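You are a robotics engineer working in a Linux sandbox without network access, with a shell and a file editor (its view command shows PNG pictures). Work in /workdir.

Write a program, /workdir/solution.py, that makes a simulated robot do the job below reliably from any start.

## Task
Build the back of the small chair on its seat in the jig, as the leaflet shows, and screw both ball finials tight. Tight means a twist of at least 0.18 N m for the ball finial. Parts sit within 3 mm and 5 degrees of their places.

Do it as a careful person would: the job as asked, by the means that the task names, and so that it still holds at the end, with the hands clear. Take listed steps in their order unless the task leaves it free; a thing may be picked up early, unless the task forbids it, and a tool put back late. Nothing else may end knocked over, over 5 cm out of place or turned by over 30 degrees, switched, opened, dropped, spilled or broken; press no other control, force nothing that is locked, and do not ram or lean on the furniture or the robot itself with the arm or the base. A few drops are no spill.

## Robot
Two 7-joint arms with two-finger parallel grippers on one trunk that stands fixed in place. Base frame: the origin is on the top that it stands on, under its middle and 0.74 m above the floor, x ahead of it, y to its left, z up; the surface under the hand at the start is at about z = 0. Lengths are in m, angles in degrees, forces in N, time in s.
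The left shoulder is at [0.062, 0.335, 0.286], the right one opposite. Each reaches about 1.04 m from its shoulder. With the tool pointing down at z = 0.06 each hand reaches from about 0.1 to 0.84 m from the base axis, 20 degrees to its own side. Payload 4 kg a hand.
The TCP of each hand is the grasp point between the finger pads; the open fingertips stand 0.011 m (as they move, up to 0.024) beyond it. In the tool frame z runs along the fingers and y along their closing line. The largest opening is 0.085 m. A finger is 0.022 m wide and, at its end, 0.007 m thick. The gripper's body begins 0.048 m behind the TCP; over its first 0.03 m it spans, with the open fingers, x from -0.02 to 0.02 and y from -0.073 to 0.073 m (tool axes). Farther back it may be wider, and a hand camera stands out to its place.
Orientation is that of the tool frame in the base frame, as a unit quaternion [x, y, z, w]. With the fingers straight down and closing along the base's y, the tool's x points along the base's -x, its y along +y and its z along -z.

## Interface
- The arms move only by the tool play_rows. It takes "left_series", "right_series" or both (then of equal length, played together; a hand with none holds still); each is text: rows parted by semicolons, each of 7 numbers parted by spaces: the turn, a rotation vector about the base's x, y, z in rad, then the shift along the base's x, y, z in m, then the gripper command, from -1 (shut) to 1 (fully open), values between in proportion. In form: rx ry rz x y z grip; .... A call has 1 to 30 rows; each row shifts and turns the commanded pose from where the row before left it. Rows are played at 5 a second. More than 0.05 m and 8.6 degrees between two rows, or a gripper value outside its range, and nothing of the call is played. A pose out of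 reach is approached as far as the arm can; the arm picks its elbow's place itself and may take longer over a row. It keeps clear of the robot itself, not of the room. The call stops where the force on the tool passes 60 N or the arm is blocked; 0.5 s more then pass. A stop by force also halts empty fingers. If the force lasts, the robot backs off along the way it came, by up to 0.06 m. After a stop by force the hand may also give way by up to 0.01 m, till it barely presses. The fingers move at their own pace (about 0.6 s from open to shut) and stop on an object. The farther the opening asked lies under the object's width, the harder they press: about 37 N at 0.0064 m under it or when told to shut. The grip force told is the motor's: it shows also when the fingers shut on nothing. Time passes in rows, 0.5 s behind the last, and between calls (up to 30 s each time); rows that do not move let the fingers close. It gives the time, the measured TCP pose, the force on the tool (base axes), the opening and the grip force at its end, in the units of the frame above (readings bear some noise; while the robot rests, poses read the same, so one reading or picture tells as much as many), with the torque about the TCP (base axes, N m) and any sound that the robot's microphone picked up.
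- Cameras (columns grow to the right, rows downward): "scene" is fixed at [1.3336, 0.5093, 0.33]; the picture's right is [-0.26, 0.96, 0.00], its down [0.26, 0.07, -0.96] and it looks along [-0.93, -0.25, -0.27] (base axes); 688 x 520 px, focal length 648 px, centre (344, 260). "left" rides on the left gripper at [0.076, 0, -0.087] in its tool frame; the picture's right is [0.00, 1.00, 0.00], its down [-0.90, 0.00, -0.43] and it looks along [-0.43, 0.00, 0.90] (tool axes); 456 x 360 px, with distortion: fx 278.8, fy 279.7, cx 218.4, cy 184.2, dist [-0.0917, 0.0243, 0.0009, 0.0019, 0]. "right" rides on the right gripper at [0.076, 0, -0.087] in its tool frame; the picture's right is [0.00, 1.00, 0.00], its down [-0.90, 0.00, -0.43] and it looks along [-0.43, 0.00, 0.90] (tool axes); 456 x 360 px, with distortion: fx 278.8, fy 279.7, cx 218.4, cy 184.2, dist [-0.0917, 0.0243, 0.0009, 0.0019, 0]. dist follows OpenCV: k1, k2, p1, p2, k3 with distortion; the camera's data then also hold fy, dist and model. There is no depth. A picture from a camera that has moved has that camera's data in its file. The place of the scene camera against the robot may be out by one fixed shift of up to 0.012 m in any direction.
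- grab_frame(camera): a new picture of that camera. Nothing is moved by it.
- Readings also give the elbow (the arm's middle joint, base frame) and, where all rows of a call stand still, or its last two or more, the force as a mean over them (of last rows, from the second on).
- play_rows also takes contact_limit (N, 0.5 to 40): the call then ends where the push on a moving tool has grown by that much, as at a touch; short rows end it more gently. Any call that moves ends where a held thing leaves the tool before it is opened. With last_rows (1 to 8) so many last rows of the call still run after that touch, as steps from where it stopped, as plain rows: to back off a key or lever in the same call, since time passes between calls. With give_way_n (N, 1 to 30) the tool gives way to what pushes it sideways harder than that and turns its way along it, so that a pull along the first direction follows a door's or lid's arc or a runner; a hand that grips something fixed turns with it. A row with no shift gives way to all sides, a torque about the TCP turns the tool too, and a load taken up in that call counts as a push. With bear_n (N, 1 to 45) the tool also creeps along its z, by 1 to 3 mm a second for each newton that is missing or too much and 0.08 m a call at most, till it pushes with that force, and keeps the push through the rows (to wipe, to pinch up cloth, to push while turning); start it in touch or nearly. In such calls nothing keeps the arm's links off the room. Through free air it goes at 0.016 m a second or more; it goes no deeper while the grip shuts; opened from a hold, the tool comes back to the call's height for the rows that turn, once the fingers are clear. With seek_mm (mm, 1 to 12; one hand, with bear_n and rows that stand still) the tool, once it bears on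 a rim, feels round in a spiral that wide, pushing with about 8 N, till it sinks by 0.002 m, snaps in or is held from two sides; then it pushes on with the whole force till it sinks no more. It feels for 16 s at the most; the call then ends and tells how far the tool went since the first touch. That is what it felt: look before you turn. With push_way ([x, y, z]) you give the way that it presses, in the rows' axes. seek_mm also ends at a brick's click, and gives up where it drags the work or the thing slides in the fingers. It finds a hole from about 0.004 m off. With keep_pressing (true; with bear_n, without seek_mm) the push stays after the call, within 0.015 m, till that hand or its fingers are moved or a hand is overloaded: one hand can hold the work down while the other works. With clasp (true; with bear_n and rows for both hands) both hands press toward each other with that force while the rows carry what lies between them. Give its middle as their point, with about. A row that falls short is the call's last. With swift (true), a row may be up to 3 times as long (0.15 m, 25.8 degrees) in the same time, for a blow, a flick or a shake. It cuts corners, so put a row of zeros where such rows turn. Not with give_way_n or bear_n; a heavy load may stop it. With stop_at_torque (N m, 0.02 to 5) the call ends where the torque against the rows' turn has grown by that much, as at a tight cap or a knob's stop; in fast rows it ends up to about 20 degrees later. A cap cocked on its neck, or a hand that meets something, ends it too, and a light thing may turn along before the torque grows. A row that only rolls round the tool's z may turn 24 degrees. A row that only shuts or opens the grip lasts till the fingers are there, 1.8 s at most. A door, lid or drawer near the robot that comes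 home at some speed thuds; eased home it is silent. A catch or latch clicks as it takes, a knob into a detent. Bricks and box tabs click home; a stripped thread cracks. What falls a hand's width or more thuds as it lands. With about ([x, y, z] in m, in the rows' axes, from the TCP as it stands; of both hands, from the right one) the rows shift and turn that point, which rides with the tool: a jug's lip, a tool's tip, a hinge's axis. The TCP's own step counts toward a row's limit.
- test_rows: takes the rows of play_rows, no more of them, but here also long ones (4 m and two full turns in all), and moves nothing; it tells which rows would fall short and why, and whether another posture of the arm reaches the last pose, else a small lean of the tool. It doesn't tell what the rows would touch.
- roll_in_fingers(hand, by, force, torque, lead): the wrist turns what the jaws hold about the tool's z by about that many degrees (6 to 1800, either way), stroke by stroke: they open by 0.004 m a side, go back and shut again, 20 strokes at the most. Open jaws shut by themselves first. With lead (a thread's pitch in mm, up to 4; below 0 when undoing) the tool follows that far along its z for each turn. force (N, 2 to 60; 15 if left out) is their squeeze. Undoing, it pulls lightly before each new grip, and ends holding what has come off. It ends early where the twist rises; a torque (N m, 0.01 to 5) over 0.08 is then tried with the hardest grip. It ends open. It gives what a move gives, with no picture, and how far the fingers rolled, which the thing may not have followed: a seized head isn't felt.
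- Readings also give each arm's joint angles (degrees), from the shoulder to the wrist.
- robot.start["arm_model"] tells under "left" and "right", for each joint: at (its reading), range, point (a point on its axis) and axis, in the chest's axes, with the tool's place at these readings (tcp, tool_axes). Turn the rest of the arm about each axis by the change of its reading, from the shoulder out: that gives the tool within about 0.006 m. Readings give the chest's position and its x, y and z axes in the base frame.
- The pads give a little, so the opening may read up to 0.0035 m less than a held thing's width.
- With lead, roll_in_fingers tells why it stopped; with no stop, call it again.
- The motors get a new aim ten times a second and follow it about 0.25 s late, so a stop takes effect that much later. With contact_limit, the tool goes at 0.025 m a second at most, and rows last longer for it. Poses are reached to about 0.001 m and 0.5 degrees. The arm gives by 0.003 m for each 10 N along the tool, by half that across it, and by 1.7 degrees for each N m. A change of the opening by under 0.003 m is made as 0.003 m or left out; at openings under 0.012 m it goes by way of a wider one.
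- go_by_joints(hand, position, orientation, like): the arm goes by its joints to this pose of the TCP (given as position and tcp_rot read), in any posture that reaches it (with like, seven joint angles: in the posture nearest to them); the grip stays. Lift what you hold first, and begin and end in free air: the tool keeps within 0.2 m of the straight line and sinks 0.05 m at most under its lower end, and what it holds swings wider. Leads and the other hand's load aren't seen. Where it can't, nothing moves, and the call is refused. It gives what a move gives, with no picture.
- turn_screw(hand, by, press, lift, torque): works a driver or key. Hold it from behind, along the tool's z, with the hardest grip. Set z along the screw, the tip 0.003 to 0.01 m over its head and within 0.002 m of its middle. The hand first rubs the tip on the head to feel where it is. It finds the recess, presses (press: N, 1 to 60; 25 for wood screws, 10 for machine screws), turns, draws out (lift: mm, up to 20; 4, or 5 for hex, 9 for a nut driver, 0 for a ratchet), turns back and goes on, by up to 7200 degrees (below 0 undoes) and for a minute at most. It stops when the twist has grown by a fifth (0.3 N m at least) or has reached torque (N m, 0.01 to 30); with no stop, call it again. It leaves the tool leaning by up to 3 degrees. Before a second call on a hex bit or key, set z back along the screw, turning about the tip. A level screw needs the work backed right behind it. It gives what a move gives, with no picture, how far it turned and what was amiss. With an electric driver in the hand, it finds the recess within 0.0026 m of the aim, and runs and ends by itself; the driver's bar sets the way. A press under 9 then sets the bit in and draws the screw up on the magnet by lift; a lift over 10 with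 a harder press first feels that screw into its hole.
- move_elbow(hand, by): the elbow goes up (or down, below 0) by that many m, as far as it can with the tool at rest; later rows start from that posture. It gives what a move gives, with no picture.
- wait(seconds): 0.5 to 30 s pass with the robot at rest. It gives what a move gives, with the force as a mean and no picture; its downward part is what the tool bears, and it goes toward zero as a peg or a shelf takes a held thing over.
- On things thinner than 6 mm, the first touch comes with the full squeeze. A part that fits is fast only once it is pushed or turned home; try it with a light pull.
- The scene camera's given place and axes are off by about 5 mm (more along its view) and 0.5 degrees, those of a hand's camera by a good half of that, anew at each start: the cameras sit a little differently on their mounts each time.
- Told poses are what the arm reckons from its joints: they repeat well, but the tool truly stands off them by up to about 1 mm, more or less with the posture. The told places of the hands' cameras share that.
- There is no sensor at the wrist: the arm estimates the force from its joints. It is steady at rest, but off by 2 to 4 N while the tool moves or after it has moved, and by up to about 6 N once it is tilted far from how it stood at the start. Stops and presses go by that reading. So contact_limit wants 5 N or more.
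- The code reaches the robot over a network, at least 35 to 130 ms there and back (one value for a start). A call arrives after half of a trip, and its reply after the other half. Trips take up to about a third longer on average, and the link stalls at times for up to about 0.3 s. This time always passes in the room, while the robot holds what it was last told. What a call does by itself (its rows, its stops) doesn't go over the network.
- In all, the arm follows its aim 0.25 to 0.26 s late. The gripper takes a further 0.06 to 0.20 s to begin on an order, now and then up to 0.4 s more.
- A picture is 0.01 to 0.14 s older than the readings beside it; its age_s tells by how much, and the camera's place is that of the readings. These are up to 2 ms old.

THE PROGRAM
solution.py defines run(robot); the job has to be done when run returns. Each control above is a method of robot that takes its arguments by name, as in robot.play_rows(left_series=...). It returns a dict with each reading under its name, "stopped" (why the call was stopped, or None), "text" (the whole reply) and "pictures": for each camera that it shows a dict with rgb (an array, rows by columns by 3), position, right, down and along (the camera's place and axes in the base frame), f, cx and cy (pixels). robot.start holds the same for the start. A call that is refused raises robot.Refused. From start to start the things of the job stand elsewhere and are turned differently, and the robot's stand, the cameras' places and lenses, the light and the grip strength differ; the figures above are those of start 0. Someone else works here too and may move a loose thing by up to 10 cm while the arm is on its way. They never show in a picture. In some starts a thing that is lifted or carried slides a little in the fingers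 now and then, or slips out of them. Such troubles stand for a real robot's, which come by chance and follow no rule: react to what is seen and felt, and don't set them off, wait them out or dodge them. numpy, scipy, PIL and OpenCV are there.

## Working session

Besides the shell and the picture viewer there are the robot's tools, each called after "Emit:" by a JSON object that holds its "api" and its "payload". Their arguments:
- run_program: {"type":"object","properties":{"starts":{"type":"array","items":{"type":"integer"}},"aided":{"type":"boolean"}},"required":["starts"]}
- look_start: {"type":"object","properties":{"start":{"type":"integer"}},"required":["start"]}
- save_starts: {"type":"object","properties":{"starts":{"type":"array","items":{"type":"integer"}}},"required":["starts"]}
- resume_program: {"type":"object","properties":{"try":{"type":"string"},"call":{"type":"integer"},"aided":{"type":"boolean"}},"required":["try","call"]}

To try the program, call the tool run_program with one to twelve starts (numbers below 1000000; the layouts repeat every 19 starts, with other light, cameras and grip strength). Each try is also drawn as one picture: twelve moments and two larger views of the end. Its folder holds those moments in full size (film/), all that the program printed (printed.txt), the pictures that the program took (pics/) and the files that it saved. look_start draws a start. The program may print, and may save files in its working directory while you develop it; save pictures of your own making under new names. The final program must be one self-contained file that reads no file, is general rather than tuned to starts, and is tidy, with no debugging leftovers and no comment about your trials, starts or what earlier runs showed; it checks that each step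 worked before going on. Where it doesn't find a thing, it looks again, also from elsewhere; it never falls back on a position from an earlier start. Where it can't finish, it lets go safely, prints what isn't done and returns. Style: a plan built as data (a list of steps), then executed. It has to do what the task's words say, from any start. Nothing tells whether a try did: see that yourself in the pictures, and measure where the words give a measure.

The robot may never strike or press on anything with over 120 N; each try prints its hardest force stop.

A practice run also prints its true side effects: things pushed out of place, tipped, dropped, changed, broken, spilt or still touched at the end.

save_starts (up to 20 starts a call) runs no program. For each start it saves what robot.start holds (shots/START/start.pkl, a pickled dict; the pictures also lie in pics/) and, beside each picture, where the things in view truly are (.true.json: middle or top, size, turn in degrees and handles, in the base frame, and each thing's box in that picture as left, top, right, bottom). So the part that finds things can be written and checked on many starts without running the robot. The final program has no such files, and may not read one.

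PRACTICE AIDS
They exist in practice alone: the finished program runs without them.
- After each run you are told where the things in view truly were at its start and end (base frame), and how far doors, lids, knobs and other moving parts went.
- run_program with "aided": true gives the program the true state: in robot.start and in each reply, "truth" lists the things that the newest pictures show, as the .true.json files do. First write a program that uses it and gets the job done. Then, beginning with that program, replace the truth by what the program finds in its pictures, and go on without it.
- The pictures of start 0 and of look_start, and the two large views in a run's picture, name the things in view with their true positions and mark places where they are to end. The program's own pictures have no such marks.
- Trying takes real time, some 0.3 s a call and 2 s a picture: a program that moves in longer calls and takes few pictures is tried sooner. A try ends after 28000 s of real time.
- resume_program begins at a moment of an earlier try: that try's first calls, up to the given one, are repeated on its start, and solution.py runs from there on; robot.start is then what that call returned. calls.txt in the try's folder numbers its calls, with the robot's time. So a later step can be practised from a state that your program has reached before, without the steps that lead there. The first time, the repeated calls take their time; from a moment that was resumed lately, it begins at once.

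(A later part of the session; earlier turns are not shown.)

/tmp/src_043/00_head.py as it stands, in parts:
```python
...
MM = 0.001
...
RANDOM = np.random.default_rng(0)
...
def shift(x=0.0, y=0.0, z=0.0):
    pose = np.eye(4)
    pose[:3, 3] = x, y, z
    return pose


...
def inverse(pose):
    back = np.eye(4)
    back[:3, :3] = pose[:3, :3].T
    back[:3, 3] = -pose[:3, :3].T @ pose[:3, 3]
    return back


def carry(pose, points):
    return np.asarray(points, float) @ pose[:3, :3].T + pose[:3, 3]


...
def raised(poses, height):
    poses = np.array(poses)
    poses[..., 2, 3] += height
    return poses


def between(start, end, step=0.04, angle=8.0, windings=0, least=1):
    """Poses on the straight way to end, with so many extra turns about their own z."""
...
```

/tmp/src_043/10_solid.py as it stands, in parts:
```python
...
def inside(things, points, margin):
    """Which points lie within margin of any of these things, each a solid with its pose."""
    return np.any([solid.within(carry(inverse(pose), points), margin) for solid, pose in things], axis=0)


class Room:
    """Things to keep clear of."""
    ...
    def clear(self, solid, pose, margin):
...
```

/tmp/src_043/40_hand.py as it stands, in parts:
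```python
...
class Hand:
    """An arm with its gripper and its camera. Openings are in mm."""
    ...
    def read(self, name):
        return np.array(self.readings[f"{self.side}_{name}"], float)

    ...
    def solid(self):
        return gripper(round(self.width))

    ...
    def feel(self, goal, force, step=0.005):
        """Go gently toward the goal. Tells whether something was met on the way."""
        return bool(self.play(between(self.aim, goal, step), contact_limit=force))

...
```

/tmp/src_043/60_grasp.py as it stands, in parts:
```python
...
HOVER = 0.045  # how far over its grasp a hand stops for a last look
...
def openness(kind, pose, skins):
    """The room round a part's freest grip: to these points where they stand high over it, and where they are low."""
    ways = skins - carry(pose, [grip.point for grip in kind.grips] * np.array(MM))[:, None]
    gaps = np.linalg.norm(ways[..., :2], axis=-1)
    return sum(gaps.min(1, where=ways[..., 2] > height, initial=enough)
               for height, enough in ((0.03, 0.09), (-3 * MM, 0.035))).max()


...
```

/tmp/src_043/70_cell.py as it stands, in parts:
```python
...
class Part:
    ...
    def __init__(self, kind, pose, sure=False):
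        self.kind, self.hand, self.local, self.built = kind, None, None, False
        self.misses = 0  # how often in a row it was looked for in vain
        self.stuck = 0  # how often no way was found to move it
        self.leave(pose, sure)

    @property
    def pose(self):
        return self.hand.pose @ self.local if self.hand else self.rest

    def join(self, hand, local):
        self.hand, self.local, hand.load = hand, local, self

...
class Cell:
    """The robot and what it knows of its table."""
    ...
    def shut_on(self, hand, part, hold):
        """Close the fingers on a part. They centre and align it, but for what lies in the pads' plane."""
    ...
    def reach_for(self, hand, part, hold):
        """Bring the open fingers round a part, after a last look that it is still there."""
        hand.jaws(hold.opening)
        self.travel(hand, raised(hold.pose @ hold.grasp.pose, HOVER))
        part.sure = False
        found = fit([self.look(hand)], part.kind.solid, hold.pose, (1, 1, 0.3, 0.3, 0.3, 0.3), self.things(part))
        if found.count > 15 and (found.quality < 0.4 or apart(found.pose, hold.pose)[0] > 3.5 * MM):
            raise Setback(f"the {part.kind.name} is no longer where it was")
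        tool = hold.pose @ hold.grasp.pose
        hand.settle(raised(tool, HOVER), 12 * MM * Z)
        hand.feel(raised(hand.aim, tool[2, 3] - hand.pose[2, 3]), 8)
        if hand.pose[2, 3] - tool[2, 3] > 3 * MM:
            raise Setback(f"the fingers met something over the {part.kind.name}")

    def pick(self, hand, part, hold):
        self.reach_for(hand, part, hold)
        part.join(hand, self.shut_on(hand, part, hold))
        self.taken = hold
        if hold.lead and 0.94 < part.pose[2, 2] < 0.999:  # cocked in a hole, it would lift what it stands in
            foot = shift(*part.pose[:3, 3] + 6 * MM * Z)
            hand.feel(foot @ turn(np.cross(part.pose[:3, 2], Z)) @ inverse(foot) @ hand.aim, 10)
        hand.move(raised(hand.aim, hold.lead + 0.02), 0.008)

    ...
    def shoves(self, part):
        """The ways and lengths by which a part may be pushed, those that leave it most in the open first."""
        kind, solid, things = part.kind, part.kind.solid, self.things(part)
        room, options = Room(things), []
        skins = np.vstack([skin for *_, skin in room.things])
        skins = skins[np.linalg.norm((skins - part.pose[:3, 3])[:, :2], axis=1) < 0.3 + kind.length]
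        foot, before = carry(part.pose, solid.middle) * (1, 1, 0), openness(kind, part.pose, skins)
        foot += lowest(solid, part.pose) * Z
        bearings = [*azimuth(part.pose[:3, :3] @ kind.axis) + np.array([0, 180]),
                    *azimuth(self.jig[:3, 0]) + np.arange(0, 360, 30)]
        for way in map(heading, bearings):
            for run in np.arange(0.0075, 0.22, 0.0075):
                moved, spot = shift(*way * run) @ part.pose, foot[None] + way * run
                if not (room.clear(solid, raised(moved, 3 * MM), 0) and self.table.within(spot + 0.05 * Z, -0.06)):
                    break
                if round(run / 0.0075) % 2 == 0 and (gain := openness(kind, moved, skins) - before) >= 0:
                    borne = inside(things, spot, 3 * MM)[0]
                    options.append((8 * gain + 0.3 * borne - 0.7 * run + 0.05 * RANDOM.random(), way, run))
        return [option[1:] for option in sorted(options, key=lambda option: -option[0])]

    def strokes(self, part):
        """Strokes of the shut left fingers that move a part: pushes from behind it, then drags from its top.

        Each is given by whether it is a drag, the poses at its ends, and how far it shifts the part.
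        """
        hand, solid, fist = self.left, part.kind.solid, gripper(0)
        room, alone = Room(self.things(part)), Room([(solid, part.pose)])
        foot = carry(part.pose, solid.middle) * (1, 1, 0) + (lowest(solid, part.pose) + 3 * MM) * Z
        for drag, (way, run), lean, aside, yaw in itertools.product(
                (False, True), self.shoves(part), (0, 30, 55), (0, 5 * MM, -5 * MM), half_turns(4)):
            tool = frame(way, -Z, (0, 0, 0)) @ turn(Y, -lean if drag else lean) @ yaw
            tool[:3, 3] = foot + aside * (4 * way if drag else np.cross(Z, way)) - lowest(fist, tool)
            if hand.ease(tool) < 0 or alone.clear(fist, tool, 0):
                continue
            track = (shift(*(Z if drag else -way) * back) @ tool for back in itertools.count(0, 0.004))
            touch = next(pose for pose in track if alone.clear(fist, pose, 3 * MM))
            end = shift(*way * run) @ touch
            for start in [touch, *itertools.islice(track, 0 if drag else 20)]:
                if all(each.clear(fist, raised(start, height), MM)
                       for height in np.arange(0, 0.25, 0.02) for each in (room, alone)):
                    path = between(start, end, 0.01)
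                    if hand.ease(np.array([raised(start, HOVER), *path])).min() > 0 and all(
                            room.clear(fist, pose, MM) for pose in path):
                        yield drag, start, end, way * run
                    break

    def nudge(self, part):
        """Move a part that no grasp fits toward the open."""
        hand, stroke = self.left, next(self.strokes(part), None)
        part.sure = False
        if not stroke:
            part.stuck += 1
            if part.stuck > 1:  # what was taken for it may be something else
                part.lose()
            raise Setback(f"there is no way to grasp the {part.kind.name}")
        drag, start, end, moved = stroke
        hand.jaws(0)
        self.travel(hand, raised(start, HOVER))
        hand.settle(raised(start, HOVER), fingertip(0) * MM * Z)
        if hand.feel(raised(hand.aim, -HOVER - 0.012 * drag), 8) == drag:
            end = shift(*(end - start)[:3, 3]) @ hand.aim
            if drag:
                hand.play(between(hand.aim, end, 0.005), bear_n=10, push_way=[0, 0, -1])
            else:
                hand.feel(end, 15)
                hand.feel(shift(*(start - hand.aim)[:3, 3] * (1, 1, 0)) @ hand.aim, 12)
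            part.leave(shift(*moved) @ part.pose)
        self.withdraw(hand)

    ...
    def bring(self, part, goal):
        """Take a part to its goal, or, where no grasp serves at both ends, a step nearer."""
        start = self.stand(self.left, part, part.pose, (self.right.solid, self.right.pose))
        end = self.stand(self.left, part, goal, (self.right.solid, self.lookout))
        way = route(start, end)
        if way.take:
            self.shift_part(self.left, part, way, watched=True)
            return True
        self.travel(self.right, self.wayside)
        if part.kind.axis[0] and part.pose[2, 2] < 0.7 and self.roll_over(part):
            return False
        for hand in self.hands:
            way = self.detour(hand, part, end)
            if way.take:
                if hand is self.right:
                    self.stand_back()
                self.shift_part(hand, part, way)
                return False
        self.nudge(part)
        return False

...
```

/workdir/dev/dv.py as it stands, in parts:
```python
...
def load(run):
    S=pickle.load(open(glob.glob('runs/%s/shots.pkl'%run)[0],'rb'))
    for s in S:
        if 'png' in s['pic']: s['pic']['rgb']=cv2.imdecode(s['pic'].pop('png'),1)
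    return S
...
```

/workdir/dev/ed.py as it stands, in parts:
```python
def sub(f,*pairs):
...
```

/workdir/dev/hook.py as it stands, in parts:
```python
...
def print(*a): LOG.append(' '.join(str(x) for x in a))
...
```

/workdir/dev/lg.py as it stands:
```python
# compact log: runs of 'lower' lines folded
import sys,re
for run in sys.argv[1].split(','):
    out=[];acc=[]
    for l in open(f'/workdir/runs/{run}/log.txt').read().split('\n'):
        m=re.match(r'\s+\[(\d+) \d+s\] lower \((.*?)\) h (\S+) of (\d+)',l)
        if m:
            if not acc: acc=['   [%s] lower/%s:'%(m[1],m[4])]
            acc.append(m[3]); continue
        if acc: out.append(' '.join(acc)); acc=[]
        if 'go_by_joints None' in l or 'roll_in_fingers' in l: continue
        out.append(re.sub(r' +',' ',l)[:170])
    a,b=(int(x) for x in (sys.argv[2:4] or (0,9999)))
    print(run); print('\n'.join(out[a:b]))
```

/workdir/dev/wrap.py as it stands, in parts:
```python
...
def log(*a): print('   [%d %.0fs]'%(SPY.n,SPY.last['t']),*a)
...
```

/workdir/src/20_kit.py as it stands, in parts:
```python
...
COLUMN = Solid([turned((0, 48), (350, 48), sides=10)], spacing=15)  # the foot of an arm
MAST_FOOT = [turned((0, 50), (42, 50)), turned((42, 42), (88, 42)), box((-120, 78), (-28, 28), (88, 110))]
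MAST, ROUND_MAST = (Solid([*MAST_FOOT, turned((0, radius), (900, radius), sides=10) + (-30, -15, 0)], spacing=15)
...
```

```bash
cd /workdir; export OMP_NUM_THREADS=1; sed -i 's/box((-120, 78), (-28, 28), (88, 110))/box((-120, 72), (-28, 28), (88, 110))/' src/20_kit.py; python3 /tmp/tr2.py | cut -c1-200; for r in 163 169; do python3 dev/lg.py 043_start$r | grep -v "^ .*\(inspect\|watch\|lower/\)" | grep -B12 -A3 "GIVEN" | cut -c1-170 | tail -32; done
```

```text
0 old post at [170.  -0.   6.] pad (-7, 4, 1.5) open 33 46 toolz [-0.5  -0.5  -0.71] toolx [ 0.5   0.5  -0.71] gaps [60, 60, 60] 5.00 3.22
0 old post at [120. -50.   6.] pad (-7, 4, 1.5) open 33 46 toolz [ 0.5   0.5  -0.71] toolx [-0.5  -0.5  -0.71] gaps [20, 16, 2] 5.11 3.00
0 new post at [170.  -0.   6.] pad (-7, 4, 1.5) open 33 46 toolz [-0.5  -0.5  -0.71] toolx [ 0.5   0.5  -0.71] gaps [60, 60, 60] 5.00 3.22
0 new post at [120. -50.   6.] pad (-7, 4, 1.5) open 33 46 toolz [ 0.5   0.5  -0.71] toolx [-0.5  -0.5  -0.71] gaps [20, 16, 2] 5.11 3.00
5 old post at [ 99. -71.   6.] pad (0, 2.5, 1.5) open 33 46 toolz [-0.5  -0.5  -0.71] toolx [ 0.5   0.5  -0.71] gaps [36, 35, 3] 5.00 3.00
5 old post at [  49. -120.    6.] pad (0, 2.5, 1.5) open 33 46 toolz [ 0.5   0.5  -0.71] toolx [-0.5  -0.5  -0.71] gaps [47, 54, 60] 5.67 3.00
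5 new post at [ 99. -71.   6.] pad (0, 2.5, 1.5) open 33 46 toolz [-0.5  -0.5  -0.71] toolx [ 0.5   0.5  -0.71] gaps [36, 35, 3] 5.00 3.00
5 new post at [  49. -120.    6.] pad (0, 2.5, 1.5) open 33 46 toolz [ 0.5   0.5  -0.71] toolx [-0.5  -0.5  -0.71] gaps [47, 54, 60] 5.67 3.00
16 old post at [134. -35.   6.] pad (0, 2.5, 1.5) open 33 46 toolz [-0.5  -0.5  -0.71] toolx [ 0.5   0.5  -0.71] gaps [60, 60, 38] 5.00 3.00
16 old post at [ 85. -85.   6.] pad (-7, 4, 1.5) open 33 46 toolz [ 0.5   0.5  -0.71] toolx [-0.5  -0.5  -0.71] gaps [29, 30, 35] 5.38 3.00
16 new post at [134. -35.   6.] pad (0, 2.5, 1.5) open 33 46 toolz [-0.5  -0.5  -0.71] toolx [ 0.5   0.5  -0.71] gaps [60, 60, 38] 5.00 3.00
16 new post at [ 85. -85.   6.] pad (-7, 4, 1.5) open 33 46 toolz [ 0.5   0.5  -0.71] toolx [-0.5  -0.5  -0.71] gaps [29, 30, 35] 5.38 3.00
third spindle: the fingers met something over the spindle
 [792 1288s] confirm spindle True q0.90 n436 err[-0.1 -0.1 -0.3] tilt92/92
third spindle: the fingers met something over the spindle
 [819 1336s] confirm spindle True q0.90 n439 err[-0.1 -0.2 -0.3] tilt92/92
third spindle: the fingers met something over the spindle
 [849 1380s] confirm spindle True q0.82 n438 err[-0.4 -0.2 -0.3] tilt92/92
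third spindle: the fingers met something over the spindle
 [869 1409s] confirm spindle True q0.91 n438 err[-0.3 -0.2 -0.3] tilt92/92
third spindle: the fingers met something over the spindle
 [895 1450s] confirm spindle True q0.88 n439 err[-0. -0. -0.3] tilt92/92
 [901] move_elbow None : [[1.0, 0.0, 0.0], [0.0, 1.0, 0.0], [0.0, 0.0, 1.0]]
third spindle: the fingers met something over the spindle
GIVEN UP third spindle
 [914 1478s] picked spindle tilt 0 cost 0.0 open 34 width 11.7
DROP spindle lane row 8 at [-271 132 74] -> [([-222, 174, 8], 92)]
 [920 1490s] follow failed 16 goal [0.15 0.11 0.18] [ 0. 0. -1.] miss [ -1.7 -77.5 24.1] 0.2 q [ 92. 28. 19. 97. -11. 57. -130.] [ 91. 8. 21. 120. -3. 53. -129.] min ease
 [918 1596s] confirm spindle True q0.78 n442 err[ 0.2 -0.8 -0.3] tilt92/92
fourth spindle: the fingers met something over the spindle
 [949 1646s] confirm spindle True q0.77 n440 err[ 0.2 -0.7 -0.3] tilt92/92
fourth spindle: the fingers met something over the spindle
 [980 1697s] confirm spindle True q0.77 n440 err[ 0.4 -0.7 -0.3] tilt92/92
fourth spindle: the fingers met something over the spindle
 [1010 1750s] confirm spindle True q0.76 n441 err[ 0.2 -1. -0.3] tilt92/92
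fourth spindle: the fingers met something over the spindle
 [1034] move_elbow None : [[1.0, 0.0, 0.0], [0.0, 1.0, 0.0], [0.0, 0.0, 1.0]]
 [1040] move_elbow None : [[1.0, 0.0, 0.0], [0.0, 1.0, 0.0], [0.0, 0.0, 1.0]]
 [1041 1800s] confirm spindle True q0.78 n441 err[ 0.3 -0.8 -0.3] tilt92/92
fourth spindle: the fingers met something over the spindle
GIVEN UP fourth spindle
 [1071 1855s] picked splat tilt 0 cost 0.0 open 30 width 8.0
DROP splat lane row 6 at [-224 -25 71] -> [([-235, -27, 96], 0)]
 [1077 1867s] follow failed 8 goal [ 0.26 -0.08 0.19] [ 0. 0. -1.] miss [-0.4 0.1 0.7] 0.2 q [ 62. 36. -18. 85. 12. 61. 52.] [ 51. 27. -20. 95. 10. 60. 61.] min ease 45 :
```

```bash
cd /workdir; ls runs/043_start162; sed -n '938,953p;1066,1079p' runs/043_start162/calls.txt | cut -c1-220; echo; sed -n '1104,1113p;1162,1171p' runs/043_start166/calls.txt | cut -c1-220
```

```text
calls.txt
film
film.png
log.txt
pics
printed.txt
shots.pkl
solution.py
states.pkl
938 1380.0 s test_rows
939 1382.0 s play_rows
940 1384.0 s play_rows
941 1384.0 s grab_frame
942 1391.0 s play_rows
943 1391.1 s test_rows
944 1393.1 s play_rows
945 1395.0 s play_rows
946 1395.8 s play_rows
947 1398.2 s play_rows
948 1399.4 s play_rows
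949 1400.5 s play_rows
950 1401.9 s play_rows
951 1403.2 s play_rows
952 1403.5 s test_rows
953 1405.6 s play_rows
1066 1614.1 s grab_frame
1067 1620.7 s play_rows
1068 1620.9 s test_rows
1069 1622.6 s play_rows
1070 1624.4 s play_rows
1071 1625.9 s play_rows
1072 1627.5 s play_rows
1073 1629.8 s play_rows
1074 1631.0 s play_rows
1075 1632.2 s play_rows
1076 1635.7 s play_rows
1077 1637.3 s play_rows
1078 1637.5 s test_rows
1079 1639.8 s play_rows

1104 1852.1 s play_rows
1105 1853.7 s play_rows
1106 1855.3 s play_rows
1107 1856.1 s play_rows
1108 1856.9 s play_rows
1109 1859.9 s play_rows
1110 1861.7 s play_rows
1111 1862.9 s play_rows
1112 1864.2 s play_rows
1113 1864.5 s test_rows
1162 1933.6 s play_rows
1163 1935.4 s play_rows
1164 1937.0 s play_rows
1165 1938.6 s play_rows
1166 1939.4 s play_rows
1167 1942.6 s play_rows
1168 1944.0 s play_rows
1169 1945.2 s play_rows
1170 1946.8 s play_rows
1171 1947.0 s test_rows
```

```bash
cd /workdir; export OMP_NUM_THREADS=1; cat > /tmp/e2.py <<'EOF'
exec(open('dev/ed.py').read())
sub('src/70_cell.py',
('''        self.stuck = 0  # how often no way was found to move it
''','''        self.stuck = 0  # how often no way was found to move it
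        self.fumbles = 0  # how often in a row the hand failed to pick it up
        self.nudges = 0  # how often it was pushed since it was last picked up
'''),
('''        self.reach_for(hand, part, hold)
        part.join(hand, self.shut_on(hand, part, hold))
        self.taken = hold
''','''        part.fumbles += 1
        self.reach_for(hand, part, hold)
        part.join(hand, self.shut_on(hand, part, hold))
        self.taken, part.fumbles, part.nudges = hold, 0, 0
'''),
('''        """The ways and lengths by which a part may be pushed, those that leave it most in the open first."""
''','''        """The ways and lengths by which a part may be pushed, those that leave it most in the open first.

        The more pushes were in vain, the longer and the more by chance is the next.
        """
'''),
('''        room, options = Room(things), []
''','''        room, options, vain = Room(things), [], min(part.nudges, 3)
'''),
('''                if round(run / 0.0075) % 2 == 0 and (gain := openness(kind, moved, skins) - before) >= 0:
                    borne = inside(things, spot, 3 * MM)[0]
                    options.append((8 * gain + 0.3 * borne - 0.7 * run + 0.05 * RANDOM.random(), way, run))
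''','''                if round(run / 0.0075) % 2 == 0 and (gain := openness(kind, moved, skins) - before) >= -0.003 * vain:
                    worth = 8 * gain + 0.3 * inside(things, spot, 3 * MM)[0] - 2 * abs(run - 0.03 - 0.015 * vain)
                    options.append((worth + (0.05 + 0.1 * vain) * RANDOM.random(), way, run))
'''),
('''        part.sure = False
        if not stroke:
''','''        part.sure, part.fumbles, part.nudges = False, 0, part.nudges + 1
        if not stroke:
'''),
('''        """Take a part to its goal, or, where no grasp serves at both ends, a step nearer."""
''','''        """Take a part to its goal, or, where no grasp serves at both ends, a step nearer."""
        if part.fumbles > 2:
            self.nudge(part)
            return False
'''))
EOF
python3 /tmp/e2.py; cat > dev/nlog.py <<'EOF'

def J(c,p): return (carry(inverse(c.jig),p)*1000).round().astype(int)
_strokes=Cell.strokes
def strokes(c,p):
    for s in _strokes(c,p):
        log('stroke','drag' if s[0] else 'push','from',J(c,s[1][:3,3]),'to',J(c,s[2][:3,3]),'tool z',(inverse(c.jig)@s[1])[:3,2].round(2),'y',(inverse(c.jig)@s[1])[:3,1].round(2),'moved',(c.jig[:3,:3].T@s[3]*1000).round()); CELL[0]=c; yield s
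Cell.strokes=strokes; CELL=[None]
_nudge=Cell.nudge
def nudge(c,p):
    f=Hand.play
    def play(h,poses,**o):
        out=f(h,poses,**o)
        if o: log('   stroke leg',list(o.values())[0],'->',J(c,h.pose[:3,3]),'aim',J(c,poses[-1][:3,3]),h.read('force').round(),(out or '')[:30])
        return out
    Hand.play=play; log('nudge',p.kind.name,J(c,carry(p.pose,p.kind.solid.middle)))
    try: _nudge(c,p)
    finally: Hand.play=f
Cell.nudge=nudge
EOF
python3 dev/res.py 043_start162 270 1 dev/nlog.py; python3 - <<'EOF'
import pickle
for r in ('162','163','166','169','170'):
    print(r,[s['n'] for s in pickle.load(open(f'/workdir/runs/043_start{r}/states.pkl','rb'))])
EOF
python3 dev/lg.py 043_start162 28 40
```

```text
built
resume at call 226
162 [81, 100, 202, 226, 440, 572, 711, 869, 908, 1173, 1458, 1640, 1658, 1726, 1745, 1806, 1824, 1936, 1947, 1979, 2010, 2017, 2017, 2023, 2117, 2167, 2250, 2326, 2363, 2424, 2455, 2525, 2561]
163 [77, 93, 196, 230, 265, 327, 348, 456, 479, 577, 597, 649, 678, 705, 725, 754, 781, 802, 829, 858, 878, 904, 906, 922, 1062, 1080, 1142, 1177, 1289, 1327, 1402, 1469, 1520, 1588, 1658]
166 [77, 113, 222, 286, 359, 393, 463, 484, 637, 656, 754, 774, 841, 862, 995, 1015, 1370, 1387, 1457, 1494, 1565, 1604, 1747, 1788]
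169 [75, 92, 160, 222, 299, 334, 399, 419, 532, 549, 618, 637, 699, 714, 757, 788, 813, 846, 871, 904, 931, 966, 992, 1027, 1054, 1056, 1079, 1133, 1207, 1244, 1310, 1385, 1467, 1545, 1582, 1643]
170 [79, 96, 255, 330]
043_start162
DROP post lane row 9 at [-200 93 105] -> [([-92, 106, 46], 90)]
 [224 362s] follow failed 17 goal [0.2 0.03 0.13] [ 0.5 0.5 -0.71] miss [-51.9 -54.4 22.9] 0.4 q [100. 63. -13. 59. 29. 102. 19.] [ 90. 44. -14. 91. 32. 89. 19.] min ease
second post: the post slipped out of the fingers
 [248 393s] search post [('0.68', 707), ('0.68', 706), ('0.68', 705)]
 [260 423s] confirm post True q0.71 n590 err[ 1.1 -1.6 0.3] tilt90/91
FOUND post [-92 104 46] up [ 1. 0.05 -0.01]
 [271 440s] nudged post [-92 104 46] -> [-105 97 46]
 [278] move_elbow None : [[1.0, 0.0, 0.0], [0.0, 1.0, 0.0], [0.0, 0.0, 1.0]]
 [283 453s] confirm post True q0.61 n597 err[ 1.7 -2. -0.5] tilt90/92
 [300 486s] nudged post [-92 104 46] -> [-100 117 46]
 [311 497s] confirm post True q0.61 n592 err[-0.6 -0.3 -1.5] tilt90/91
 [315] move_elbow None : [[1.0, 0.0, 0.0], [0.0, 1.0, 0.0], [0.0, 0.0, 1.0]]
```

Emit:
{"api": "resume_program", "payload": {"try": "043_start162", "call": 226, "aided": true}}

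```text
start 162: the program ran to its end; ended at 607 s after 144 calls; force stops 0; side effects: none; picture: runs/044_start162/film.png
truly, at the start (base frame, m): chair post middle [0.049, -0.12, 0.123], turned 45.0 degrees; chair post middle [0.099, -0.071, 0.123], turned 45.0 degrees; lower back rail middle [0.525, 0.217, 0.01], turned 137.0 degrees; turned spindle middle [0.073, -0.188, 0.084], turned 45.0 degrees; turned spindle middle [0.105, -0.157, 0.084], turned 45.0 degrees; turned spindle middle [0.136, -0.126, 0.084], turned 45.0 degrees; turned spindle middle [0.167, -0.095, 0.084], turned 45.0 degrees; vase splat middle [0.17, -0.191, 0.084], turned 45.0 degrees; arched crest rail middle [0.565, 0.277, 0.023], turned 142.0 degrees; ball finial middle [0.545, 0.404, 0.013], turned 65.0 degrees; ball finial middle [0.615, 0.438, 0.013], turned -121.0 degrees; small chair seat middle [0.361, 0.064, 0.025], turned 45.0 degrees; leaflet middle [0.352, 0.52, 0.133], turned 29.0 degrees
truly, at the end (base frame, m): chair post middle [0.205, 0.042, 0.136], turned 45.0 degrees; chair post middle [0.382, 0.219, 0.136], turned -136.0 degrees; lower back rail middle [0.525, 0.217, 0.01], turned 137.0 degrees; turned spindle middle [0.073, -0.188, 0.084], turned 45.0 degrees; turned spindle middle [0.105, -0.157, 0.084], turned 45.0 degrees; turned spindle middle [0.136, -0.126, 0.084], turned 45.0 degrees; turned spindle middle [0.167, -0.095, 0.084], turned 45.0 degrees; vase splat middle [0.17, -0.191, 0.084], turned 45.0 degrees; arched crest rail middle [0.565, 0.277, 0.023], turned 142.0 degrees; ball finial middle [0.545, 0.404, 0.013], turned 65.0 degrees; ball finial middle [0.615, 0.438, 0.013], turned -121.0 degrees; small chair seat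 middle [0.361, 0.063, 0.025], turned 45.0 degrees
```

```bash
cd /workdir; python3 dev/lg.py 044_start162
```

```text
044_start162
done: restore
 [20 388s] search post [('0.72', 790), ('0.72', 787), ('0.72', 787)]
 [36 430s] confirm post True q0.60 n597 err[ 0.5 -0.7 -0.9] tilt90/92
 [36 430s] nudge post [-92 105 45]
 [36 430s] stroke push from [-30 141 57] to [-43 134 57] tool z [ 0. 0. -1.] y [-0.5 0.87 0. ] moved [-13. -8. 0.]
 [42 444s] stroke leg 8 -> [-30 141 57] aim [-30 141 57] [0. 0. 0.] 
 [43 445s] stroke leg 15 -> [-43 133 57] aim [-43 134 57] [-1. 1. -1.] 
 [44 446s] stroke leg 12 -> [-30 141 57] aim [-30 141 57] [-1. -1. -1.] 
 [53] move_elbow None : [[1.0, 0.0, 0.0], [0.0, 1.0, 0.0], [0.0, 0.0, 1.0]]
 [58 462s] confirm post True q0.62 n599 err[ 1.4 -2.1 -0.8] tilt90/92
 [58 462s] nudge post [-92 104 45]
 [58 462s] stroke drag from [-92 104 81] to [-152 104 81] tool z [ 0. 0. -1.] y [0. 1. 0.] moved [-60. 0. 0.]
 [67 487s] stroke leg 8 -> [-92 103 78] aim [-92 104 69] [0. 0. 0.] stopped in row 12 (left hand):
 [68 490s] stroke leg 10 -> [-150 103 78] aim [-152 104 77] [ 2. 4. 10.] 
 [82 506s] confirm post False q0.30 n557 err[-7. 3.5 -0.8] tilt84/92
 [98 522s] search post [('0.72', 787), ('0.71', 791), ('0.70', 788)]
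 [110 555s] confirm post True q0.79 n582 err[ 0.7 -1.4 -0. ] tilt84/84
 [118 566s] picked post tilt 25 cost 1.6 open 46 width 24.0
 [126 578s] watch q0.62 n261 seen [-0.5 -0.5 2.7] 0.7 err[ 0.4 -0.7 -1.1] tilt0/0
   [130] lower/18: 16.7 0.3
 [141 603s] inspect q0.69 n331 off [0.2 0.2 0.3] err[ 0.4 -0.2 -0.3] tilt0/0
done: second post
 [144 607s] end; cpu 68
```

```bash
cd /workdir; export OMP_NUM_THREADS=1; cat > /tmp/e3.py <<'EOF'
exec(open('dev/ed.py').read())
sub('src/70_cell.py',
(('''            touch = next(pose for pose in track if alone.clear(fist, pose, 3 * MM))''','''                    path = between(start, end, 0.01)'''),
'''            end = shift(*way * run) @ next(pose for pose in track if alone.clear(fist, pose, 0))
            for start in itertools.islice(track, 2 if drag else 20):
                if all(each.clear(fist, raised(start, height), margin * MM)
                       for height in np.arange(0, 0.25, 0.02) for each, margin in ((alone, 3), (room, 1))):
'''),
('''            end = shift(*(end - start)[:3, 3]) @ hand.aim
''','''            end = shift(*(end - start)[:2, 3]) @ hand.aim
'''),
('''hand.feel(raised(hand.aim, -HOVER - 0.012 * drag), 8)''','''hand.feel(raised(hand.aim, -HOVER - 0.018 * drag), 8)'''),
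('''hand.feel(shift(*(start - hand.aim)[:3, 3] * (1, 1, 0)) @ hand.aim, 12)''','''hand.feel(shift(*(start - hand.aim)[:2, 3]) @ hand.aim, 12)'''))
EOF
python3 /tmp/e3.py; python3 dev/res.py 043_start162 908 1 dev/nlog.py
```

```text
built
resume at call 908
```

Emit:
{"api": "resume_program", "payload": {"try": "043_start162", "call": 908, "aided": true}}

```text
start 162: the program ran to its end; ended at 1707 s after 226 calls; force stops 0; side effects: none; picture: runs/045_start162/film.png
truly, at the start (base frame, m): chair post middle [0.049, -0.12, 0.123], turned 45.0 degrees; chair post middle [0.099, -0.071, 0.123], turned 45.0 degrees; lower back rail middle [0.525, 0.217, 0.01], turned 137.0 degrees; turned spindle middle [0.073, -0.188, 0.084], turned 45.0 degrees; turned spindle middle [0.105, -0.157, 0.084], turned 45.0 degrees; turned spindle middle [0.136, -0.126, 0.084], turned 45.0 degrees; turned spindle middle [0.167, -0.095, 0.084], turned 45.0 degrees; vase splat middle [0.17, -0.191, 0.084], turned 45.0 degrees; arched crest rail middle [0.565, 0.277, 0.023], turned 142.0 degrees; ball finial middle [0.545, 0.404, 0.013], turned 65.0 degrees; ball finial middle [0.615, 0.438, 0.013], turned -121.0 degrees; small chair seat middle [0.361, 0.064, 0.025], turned 45.0 degrees; leaflet middle [0.352, 0.52, 0.133], turned 29.0 degrees
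truly, at the end (base frame, m): chair post middle [0.205, 0.043, 0.136], turned -135.0 degrees; chair post middle [0.382, 0.219, 0.136], turned -135.0 degrees; lower back rail middle [0.294, 0.131, 0.081], turned 45.0 degrees; turned spindle middle [0.073, -0.188, 0.084], turned 45.0 degrees; turned spindle middle [0.105, -0.157, 0.084], turned 45.0 degrees; turned spindle middle [0.136, -0.126, 0.084], turned 45.0 degrees; turned spindle middle [0.167, -0.095, 0.084], turned 45.0 degrees; vase splat middle [0.17, -0.191, 0.084], turned 45.0 degrees; arched crest rail middle [0.565, 0.277, 0.023], turned 142.0 degrees; ball finial middle [0.545, 0.404, 0.013], turned 65.0 degrees; ball finial middle [0.615, 0.438, 0.013], turned -121.0 degrees; small chair seat middle [0.361, 0.063, 0.025], turned 45.0 degrees; leaflet middle [0.352, 0.52, 0.133], turned 29.0 degrees
```

```bash
cd /workdir; python3 dev/lg.py $(ls runs | tail -1)
```

```text
045_start162
done: restore
 [19 1346s] search lower rail [('0.80', 848)]
 [33 1388s] confirm lower rail True q0.77 n624 err[0. 0.3 1.4] tilt163/163
 [33 1388s] nudge lower rail [209 -73 30]
 [33 1388s] stroke push from [ 209 -181 27] to [ 209 -143 27] tool z [ 0. 0. -1.] y [ 1. -0. 0.] moved [ 0. 30. 0.]
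 [38] move_elbow None : [[1.0, 0.0, 0.0], [0.0, 1.0, 0.0], [0.0, 0.0, 1.0]]
 [42 1408s] stroke leg 8 -> [ 210 -180 27] aim [ 209 -180 27] [-1. 0. -0.] 
 [43 1410s] stroke leg 15 -> [ 209 -142 27] aim [ 209 -142 27] [-0. 1. -2.] 
 [44 1413s] stroke leg 12 -> [ 209 -181 26] aim [ 209 -181 27] [-1. 0. -2.] 
 [59 1428s] confirm lower rail True q0.78 n631 err[-14.9 8.2 1.4] tilt163/164
 [71 1450s] picked lower rail tilt 16 cost 4.2 open 52 width 30.0
 [80 1468s] watch q0.81 n88 seen [-0. -0.1 -0.1] 0.3 err[19. -3.5 0.2] tilt135/135
   [101] lower/0: -0.7
 [123 1537s] confirm lower rail True q0.68 n494 err[7.8 5.6 2.5] tilt90/88
 [138 1558s] picked lower rail tilt 2 cost 1.3 open 42 width 19.9
 [149 1580s] watch q0.63 n190 seen [-6.4 -0.1 -2.3] 0.2 MOVED err[ 3. -1.5 -0.4] tilt45/45
   [166] lower/0: 0.4
 [188 1647s] confirm lower rail True q0.75 n687 err[ 1.4 -0.3 0. ] tilt0/0
 [200 1666s] picked lower rail tilt 0 cost 0.2 open 52 width 30.0
 [209 1676s] watch q0.78 n225 seen [-0.2 -0.2 -1.1] 0.5 err[-0.2 -0.4 0.3] tilt0/0
   [218] lower/181: -0.1
 [223 1702s] inspect q0.89 n348 off [ 0.5 -0.7 0.2] err[ 0.2 -0.4 -0.5] tilt0/0
done: lower rail
 [226 1707s] end; cpu 52
```

```bash
cd /workdir; export OMP_NUM_THREADS=1; cat dev/pm.py; python3 dev/pm.py 045_start162 "20-60" 3 1.0
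```

```text
# usage: pm.py RUN "tags or a-b" cols scale
import sys,cv2,glob,pickle,numpy as np
run=sys.argv[1]; cols=int(sys.argv[3]) if len(sys.argv)>3 else 3; sc=float(sys.argv[4]) if len(sys.argv)>4 else 1
want=[]
for w in sys.argv[2].split():
    a=[int(x) for x in w.split('-')]; want+=range(a[0],a[-1]+1)
ims=[]
for s in pickle.load(open(glob.glob('runs/%s/shots.pkl'%run)[0],'rb')):
    if int(s['tag']) in want:
        im=cv2.imdecode(s['pic']['png'],1)[...,::-1]; im=cv2.resize((255*(im/255.)**0.8).astype(np.uint8),(int(456*sc),int(360*sc)),interpolation=cv2.INTER_CUBIC if sc>1 else cv2.INTER_AREA); cv2.putText(im,s['tag']+s['cam'][0],(3,14),0,0.5,(0,255,255),1); ims.append(im)
while len(ims)%cols: ims.append(ims[0]*0)
cv2.imwrite('/tmp/m.png',np.vstack([np.hstack(ims[i:i+cols]) for i in range(0,len(ims),cols)]))
```

View /tmp/m.png

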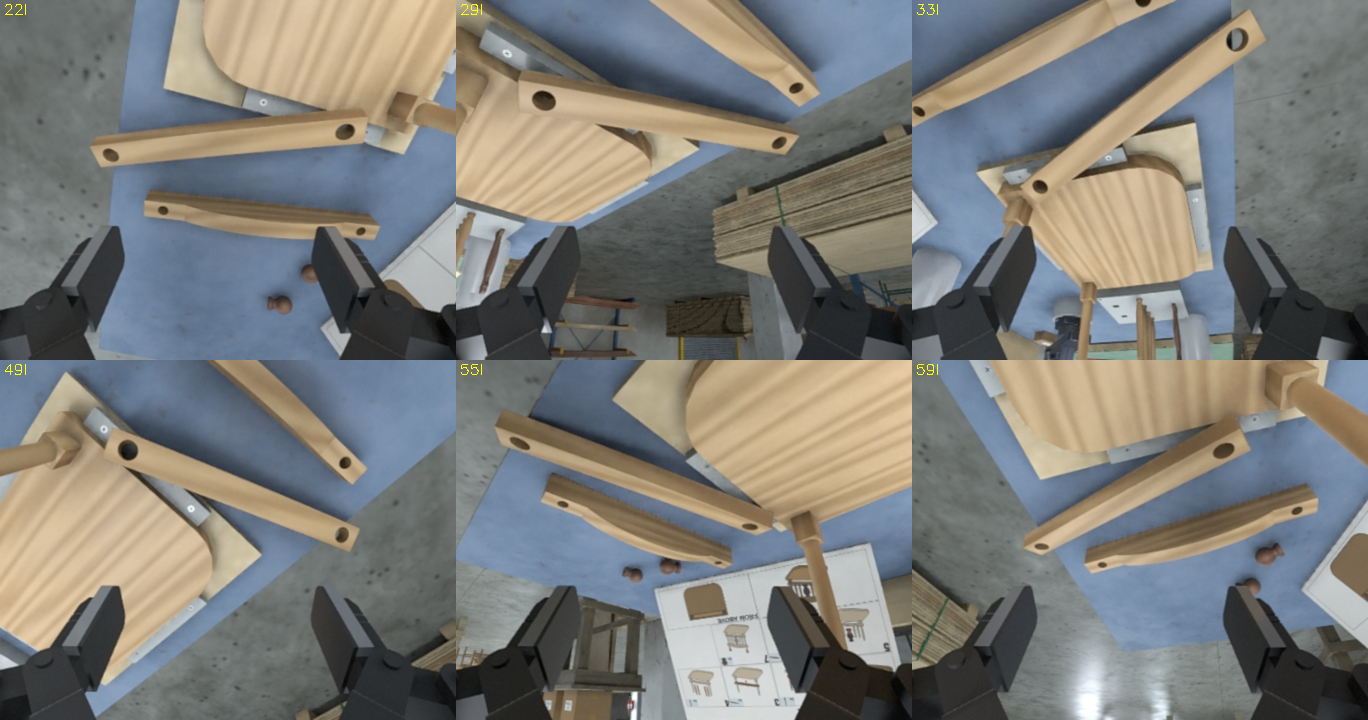

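```bash
cd /workdir; cat src/50_find.py; sed -n 95,194p src/30_sight.py
```

```text
# -------------------------------------------------------------------------------- finding

def lattice(middle, half, heights, cell):
    steps = np.arange(-half, half, cell)
    return np.stack(np.meshgrid(middle[0] + steps, middle[1] + steps, heights, indexing="ij"), -1)


def votes(views, rate, points):
    """How the views rate the pixels of these points, summed. A hand has no vote."""
    total = np.zeros(points.shape[:-1], np.float32)
    for view in views:
        pixels, inside = view.project(points)
        columns, rows = np.round(pixels[inside]).astype(int).T
        total[inside] += (rate(view) * ~view.mask(view.hands, 3))[rows, columns]
    return total


def find_table(views):
    """The space over the table, which is the hull of the largest blue patch."""
    views[0].mount.cast = np.percentile([view.warmth for view in views], 10) + 0.185
    views[0].mount.dusk = np.median(np.concatenate([view.light[view.blue] for view in views])) + 0.15
    points = lattice(np.mean([view.pose[:3, 3] for view in views], axis=0), 1.0, [0.0], 0.01)[:, :, 0]
    blue = votes(views, lambda view: 1.5 * view.blue - 0.5, points) > 0
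    labels, _ = ndimage.label(ndimage.binary_closing(blue, iterations=2))
    patch = points[labels == 1 + np.argmax(np.bincount(labels.ravel(), minlength=2)[1:])] / MM
    if len(patch) < 100:
        raise Setback("the table is not in view")
    return Solid([np.vstack([patch - 50 * Z, patch + 300 * Z])], spacing=1000)


def find_footprint(views, solid, height, shows, table, depth=np.inf):
    """The pose at which a solid's footprint, up to this depth behind its front, stands out best from the table."""
    cell, half = 5 * MM, solid.high[:2]
    points = lattice(table.middle, max(table.high - table.middle), [height], cell)[:, :, 0]
    seen = np.clip(votes(views, lambda view: 1.0 * shows(view) - view.blue, points), -1, 1)
    seen *= table.within(points.reshape(-1, 3), 0).reshape(seen.shape)
    around = lattice((0, 0), cell * round(np.hypot(*half) / cell + 6), [0.0], cell)[:, :, 0]
    best = (-np.inf, None)
    for yaw in range(0, 360, 2):
        local = carry(turn(Z, -yaw), around)[..., :2]
        beyond = np.where(local[..., 1] + half[1] < depth, (np.abs(local) - half).max(-1), np.inf)
        core, rim = (beyond < 0) & (beyond > -0.04), (beyond > 0) & (beyond < 0.02)
        match = cv2.filter2D(seen, -1, core / core.sum() - rim / rim.sum(), borderType=cv2.BORDER_CONSTANT)
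        x, y, _ = points[np.unravel_index(np.argmax(match), match.shape)]
        best = max(best, (match.max(), shift(x, y) @ turn(Z, yaw)), key=lambda option: option[0])
    return best[1]


def find_lumps(views, kind, points, table, things):
    """Clouds of the points at which the views agree on unknown wood of this kind's colour, the largest first."""
    def shows(view):
        return view.dark_wood if kind.dark else view.wood & ~view.dark_wood

    alike = [(solid, pose) for solid, pose in things if solid is LEAFLET or solid in (DARK if kind.dark else LIGHT)]
    rating = votes(views, lambda view: shows(view) & ~view.mask(alike, 3), points)
    filled = rating > 1.2
    spots, rating = points[filled], rating[filled]
    for view in views:
        rating -= 1.5 * votes([view], lambda _: ~shows(view), spots) * ~covered(view.pose[:3, 3], spots, things)
    filled[filled] = (rating > 1.2) & table.within(spots, -5 * MM) & ~inside(things, spots, 0)
    labels, count = ndimage.label(ndimage.binary_dilation(filled))
    lumps = [points[filled & (labels == label)] for label in range(1, count + 1)]
    return sorted((lump for lump in lumps if len(lump) > 8), key=len, reverse=True)[:8]


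def ridge_rating(view, kind, jig, things):
    """A function that tells for rods, given by their ends, how well they stand out from what is beside them.

    A round rod shows warmer than flat wood does. Of a rail, the shaded side that faces the camera shows.
    """
    square = bool(kind.axis[0])
    tint = -0.12 * view.light if square else view.warmth - 0.5 * view.redness + 0.1 * view.light
    tint, wood = cv2.GaussianBlur(tint, (0, 0), 1.2), view.wood | square & ~view.blue
    known = (view.mask([thing for thing in things if thing[0] in LIGHT and thing[0] is not JIG], 2)
             | view.mask([(JIG, jig)], 2) & ~view.mask([(SEAT_FACE, jig)], -2))
    weight = np.where(known, 0.55, 1) * ~view.mask([*view.hands, *(each for each in things if each[0] is LEAFLET)], 2)
    weight[[0, -1]] = weight[:, [0, -1]] = 0

    def pixels(rods):
        line = np.linspace(*view.project(rods)[0].swapaxes(0, 1), 17)[1::2]
        return tuple(np.clip(np.round(line).astype(int), 0, (view.width - 1, view.height - 1)).T[::-1])

    def rate(rods):
        way, sight = unit(rods[:, 1] - rods[:, 0]), unit(view.pose[:3, 3] - rods.mean(1))
        aside = np.cross(way, sight)
        offsets = [0 * aside, 0.76 * unit(aside), -0.76 * unit(aside)]
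        if square:
            near = unit(np.cross(way, Z))
            near *= np.sign((near * sight).sum(1, keepdims=True))
            offsets = [0.5 * near, 0 * near + 0.5 * Z, 0.9 * near - 0.5 * Z]
        on, left, right = (pixels(rods + kind.thickness * offset[:, None]) for offset in offsets)
        ridge = np.where(wood[on], np.clip((tint[on] - np.maximum(tint[left], tint[right])) / 0.04, -0.6, 1), -2)
        return (ridge * weight[on]).mean(1) * np.linalg.norm(aside, axis=1)

    return rate


def find_rods(views, kind, spot, jig, things):
    """The ends of a long light part that lies or leans near a spot, even on wood: the best of many draws."""
    ratings = [ridge_rating(view, kind, jig, things) for view in views]
    floors = RANDOM.choice([0, 12, 24, SEAT_TOP, SEAT_TOP, 80, 91], (800000, 1)) * MM
    feet = (spot + RANDOM.uniform(-0.27, 0.27, (len(floors), 3))) * (1, 1, 0) + floors * Z
    feet = feet[inside(things, feet, 2 * MM)] + kind.thickness / 2 * Z
    ways = RANDOM.normal(size=feet.shape)
    ways[:, 2] = np.abs(ways[:, 2]) * RANDOM.choice([0, 0.2, 0.7, 3], len(ways))
    for kept, jitter in ((6000, 5 * MM), (2000, 4 * MM), (500, 2.5 * MM), (100, 1.5 * MM), (10, 0)):
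        rods = np.stack([feet, feet + kind.length * unit(ways)], 1)
        for share in (0.1, 0.5, 0.9):
            rods = rods[~inside(things, (1 - share, share) @ rods, 0)]
        rods = rods[np.argsort(-sum(rate(rods) for rate in ratings))]
        distinct = np.unique(np.round(rods.mean(1) / (0.04 - 6 * jitter)), axis=0, return_index=True)[1]
        rods = rods[np.sort(distinct)[:kept]]
        feet, tops = np.repeat(rods, 120000 // kept, axis=0).swapaxes(0, 1)
        ways = tops - feet + 2 * jitter * RANDOM.normal(size=feet.shape)
        slide = 3 * unit(ways) * RANDOM.normal(size=(len(feet), 1))
        feet = feet + jitter * (RANDOM.normal(size=feet.shape) + slide) * (1, 1, 0)
    return list(rods)


def plausible(kind, found, things):
    """Whether a fit leaves the part's middle outside of all that is known."""
    core = carry(found.pose, np.linspace(*kind.ends, 11)[3:8])
    return not inside(things, core, -MM).any()


def likenesses(kind, pose):
    """The poses that take up much the same room: rolled about the long axis, slid along it, or end for end."""
    middle = shift(*kind.solid.middle)
    rolls = [0] if kind.round else range(0, 360, 90) if kind.axis[0] else range(0, 360 // len(kind.alike), 45)
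    slides, flips = [0] if kind.dark else [0, -11, 11], [0] if kind.axis[0] else [0, 180]
    moves = [place(*slide * kind.axis) @ turn(X, flip) @ turn(kind.axis, roll)
             for slide, flip, roll in itertools.product(slides, flips, rolls)]
    if kind is FINIAL:  # it is nearly a ball
        moves += [turn(heading(bearing), 25) for bearing in range(0, 360, 90)]
    return [pose @ middle @ move @ inverse(middle) for move in moves]


def poses_in(kind, lump):
    """The poses in which a part of this kind might make up a lump."""
    def laid(centre, way):
        level = np.cross(Z + 0.01 * X, way)
        pose = frame(way, np.cross(way, level), centre) if kind.axis[0] else frame(level, way, centre)
        return pose @ shift(*-kind.solid.middle)

    middle = lump.mean(0)
    along = np.linalg.svd(lump - middle, full_matrices=False)[2][0]
    low, high = np.percentile((lump - middle) @ along, (0.5, 99.5))
    spare = kind.length - (high - low)
    if not -0.11 < spare < 0.6 * kind.length:
        return []
    if kind is FINIAL:
        return [laid(middle, way) for way in (Z, -Z, *map(heading, range(0, 360, 30)))]
    slides = (0, -spare / 2, spare / 2) if abs(spare) > 0.015 else (0,)
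    return [pose for slide in slides
            for pose in likenesses(kind, laid(middle + along * ((low + high) / 2 + slide), along))]


def bedded(kind, pose, grounds):
    """The nearest pose in which a part lies on a ground that is under it: flat on a side, if it nearly does."""
    sides = kind.beds @ pose[:3, :3].T
    tip = np.cross(sides[np.argmin(sides[:, 2])], -Z)
    middle = shift(*carry(pose, kind.solid.middle))
    flat = middle @ turn(tip) @ inverse(middle) @ pose
    if np.abs(carry(flat - pose, kind.solid.corners)[:, 2]).max() > min(0.03 * kind.length, 4.5 * MM):
        flat = pose
    sky = middle[:3, 3] + 10 * Z
    rays = carry(flat, kind.solid.skin) - sky
    depths = np.min([solid.depth(carry(inverse(at), sky), rays @ at[:3, :3]) for solid, at in grounds], axis=0)
    return raised(flat, min(sky[2] + depths * rays[:, 2] - lowest(kind.solid, flat)[2], key=abs))


def merit(found):
    return found.count * (found.quality - 0.45)


def best_fit(views, solid, guesses, slack, others, about=None, reaches=(9, 6, 4, 3, 2, 2)):
    return max((fit(views, solid, guess, slack, others, about, reaches) for guess in guesses),
               key=merit, default=Fit(None, 0.0, 0))


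        bend = inner[:, 2] - inner[:, 3]
        shade = bend * -(bend @ pose[2, :3])[:, None]
        shade[:len(solid.rims)] = np.cross(solid.rims[:, 2], solid.rims[:, 1])
        slant = np.einsum("nij,nj->ni", inner[:, 2:], unit(eye - inner[:, 0])).min(1)
        shown = (slant > np.where(bend.any(1), 0.12, 0.5)) & (np.linalg.norm(shade, axis=1) > 0.7)
        shown &= solid.depth(eye, inner[:, 0] - eye) > 0.99
        points, along = np.vstack([edges[free], inner[shown]])[:, :2].swapaxes(0, 1)
        pixels, inside = self.project(carry(pose, points))
        tangent = self.project(carry(pose, points + MM * along))[0] - pixels
        normals = unit(tangent) @ [[0, 1], [-1, 0]]
        outward = self.project(carry(pose, points + MM * np.vstack([out[free], shade[shown]])))[0] - pixels
        normals *= np.sign((normals * outward).sum(1, keepdims=True))
        keep = inside & ~covered(self.pose[:3, 3], carry(pose, points), [*others, *self.hands])
        if len(solid.creases):  # a lit face doesn't show against other wood
            columns, rows = np.round(pixels[keep] + 3 * normals[keep]).astype(int).T
            keep[keep] = ~(np.r_[lit[free], [False] * shown.sum()].astype(bool)[keep] & self.wood[rows, columns])
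        return points[keep], pixels[keep], normals[keep], np.flatnonzero(keep) >= free.sum()

    def edges_near(self, pixels, normals, inner, reach):
        """For each pixel: how far along its normal the likeliest edge lies, and how sharp that is."""
        steps = np.arange(-reach - 1, reach + 1.01, 0.5)
        spots = (pixels[:, None] + steps[:, None] * normals[:, None]).astype(np.float32)
        sideways = (normals @ [[0, 1], [-1, 0]])[:, None].astype(np.float32)
        warmth, light = (sum(cv2.remap(image, spots + side * sideways, None, cv2.INTER_CUBIC,
                                       borderMode=cv2.BORDER_REPLICATE) for side in (-1, 0, 1)) / 3
                         for image in (self.warmth, self.light))
        cooler, dimmer, shaded = (profile[:, :-2] - profile[:, 2:] for profile in
                                  (warmth, light, np.exp(light - light.mean(1, keepdims=True))))
        sharp = np.where(inner[:, None], 0.3 * np.maximum(shaded, 0), np.maximum(cooler, 0) + 0.3 * np.abs(dimmer))
        before, here, after = sharp[:, :-2], sharp[:, 1:-1], sharp[:, 2:]
        steps = steps[2:-2]
        peaks = here * ((here >= before) & (here > after))
        best = np.argmax(peaks * np.exp(-(steps / reach) ** 2), axis=1)
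        pick = np.arange(len(best)), best
        bend = np.minimum(before[pick] - 2 * here[pick] + after[pick], -1e-6)
        return steps[best] + np.clip(0.25 * (before[pick] - after[pick]) / bend, -0.5, 0.5), peaks[pick]


Fit = namedtuple("Fit", "pose quality count")


def fit(views, solid, start, slack, others=(), about=None, reaches=(6, 4, 3, 2, 2), aim=False):
    """Move a solid till its outline lies on the edges in all views.

    slack tells how far it may be off (three lengths in mm, three angles) in the frame about.
    With aim, the turn of the views' camera on its mount is fitted along with it.
    """
    about = start @ shift(*solid.middle) if about is None else about
    local = inverse(about) @ start
    mount = views[0].mount
    sigma = np.r_[np.multiply(slack[:3], MM), np.radians(slack[3:]), [0.005 * aim] * 3] + 1e-7
    move, errors, sharpness = np.zeros(6), [], []
    for reach in reaches:
        matches = []
        for view in views:
            points, pixels, normals, inner = view.contour(solid, about @ small_move(move) @ local, others)
            if len(points):
                offsets, sharp = view.edges_near(pixels, normals, inner, reach)
                lines = np.column_stack([normals, -(normals * pixels).sum(1) - offsets]) @ view.lens
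                matches.append((view, carry(local, points), lines, sharp))
        if not matches:
            return Fit(start, 0.0, 0)
        for _ in range(3):
            stiffness = np.diag(sigma ** -2)
            pull = stiffness @ np.r_[move, mount.error[3:] * aim]
            errors, sharpness = [], []
            for view, points, lines, sharp in matches:
                into_camera = inverse(view.pose) @ about
                moved = carry(small_move(move), points)
                seen = carry(into_camera, moved)
                error = (lines * seen).sum(1) / seen[:, 2]
                by_camera = lines / seen[:, 2:]
                by_solid = by_camera @ into_camera[:3, :3]
                slope = np.hstack([by_solid, np.cross(moved - move[:3], by_solid), -np.cross(seen, by_camera)])
                weight = np.minimum(sharp / 0.06, 1) ** 2 / (1 + (error / (0.3 * reach)) ** 2) ** 2
                stiffness += slope.T @ (slope * weight[:, None])
                pull += slope.T @ (weight * error)
                errors.append(error)
                sharpness.append(sharp)
            step = np.linalg.solve(stiffness, pull)
            move -= step[:6]
            mount.error[3:] -= step[6:] * aim
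    errors, sharpness = np.concatenate(errors), np.concatenate(sharpness)
    quality = np.mean(np.exp(-(errors / 1.2) ** 2) * np.clip(sharpness / 0.025, 0, 1))
    return Fit(about @ small_move(move) @ local, float(quality), len(errors))


def calibrate(views, jig, slack):
    """Learn how a camera sits: its place from its open fingers, its turn from the jig, which is fitted too."""
    last, light = views[-1], np.mean([view.light for view in views], axis=0)
    tool = last.told @ inverse(CAMERA)
    for step in (1.5 * MM, 0.3 * MM, 0.1 * MM):
        offsets = step * np.array(box(*[range(-8, 9)] * 3))
        sides = carry(tool, [PAD_EDGES[0] + side * max(0.7 * step, 0.45 * MM) * PAD_EDGES[1] for side in (-1, 1)])
        pixels = last.project(sides[:, None] - offsets[:, None] @ last.pose[:3, :3].T)[0].astype(np.float32)
        dark, bright = (cv2.remap(light, side, None, cv2.INTER_LINEAR, borderMode=cv2.BORDER_REPLICATE)
                        for side in pixels)
        last.mount.error[:3] += offsets[np.argmax(np.tanh((bright - dark) / 0.3).mean(1))]
        found = fit(views, JIG, jig, slack, reaches=(9, 6, 4, 3, 2, 2), aim=True)
    return found
```

```bash
cd /workdir; export OMP_NUM_THREADS=1; cat > /tmp/e4.py <<'EOF'
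exec(open('dev/ed.py').read())
sub('src/50_find.py',
('''    slides, flips = [0] if kind.dark else [0, -11, 11], [0] if kind.axis[0] else [0, 180]
''','''    slides, flips = ([0, -11, 11, -22, 22], [0]) if kind.axis[0] else ([0] if kind.dark else [0, -11, 11], [0, 180])
'''))
EOF
python3 /tmp/e4.py; python3 dev/res.py 043_start166 1015 1 dev/nlog.py
```

```text
built
resume at call 1015
```

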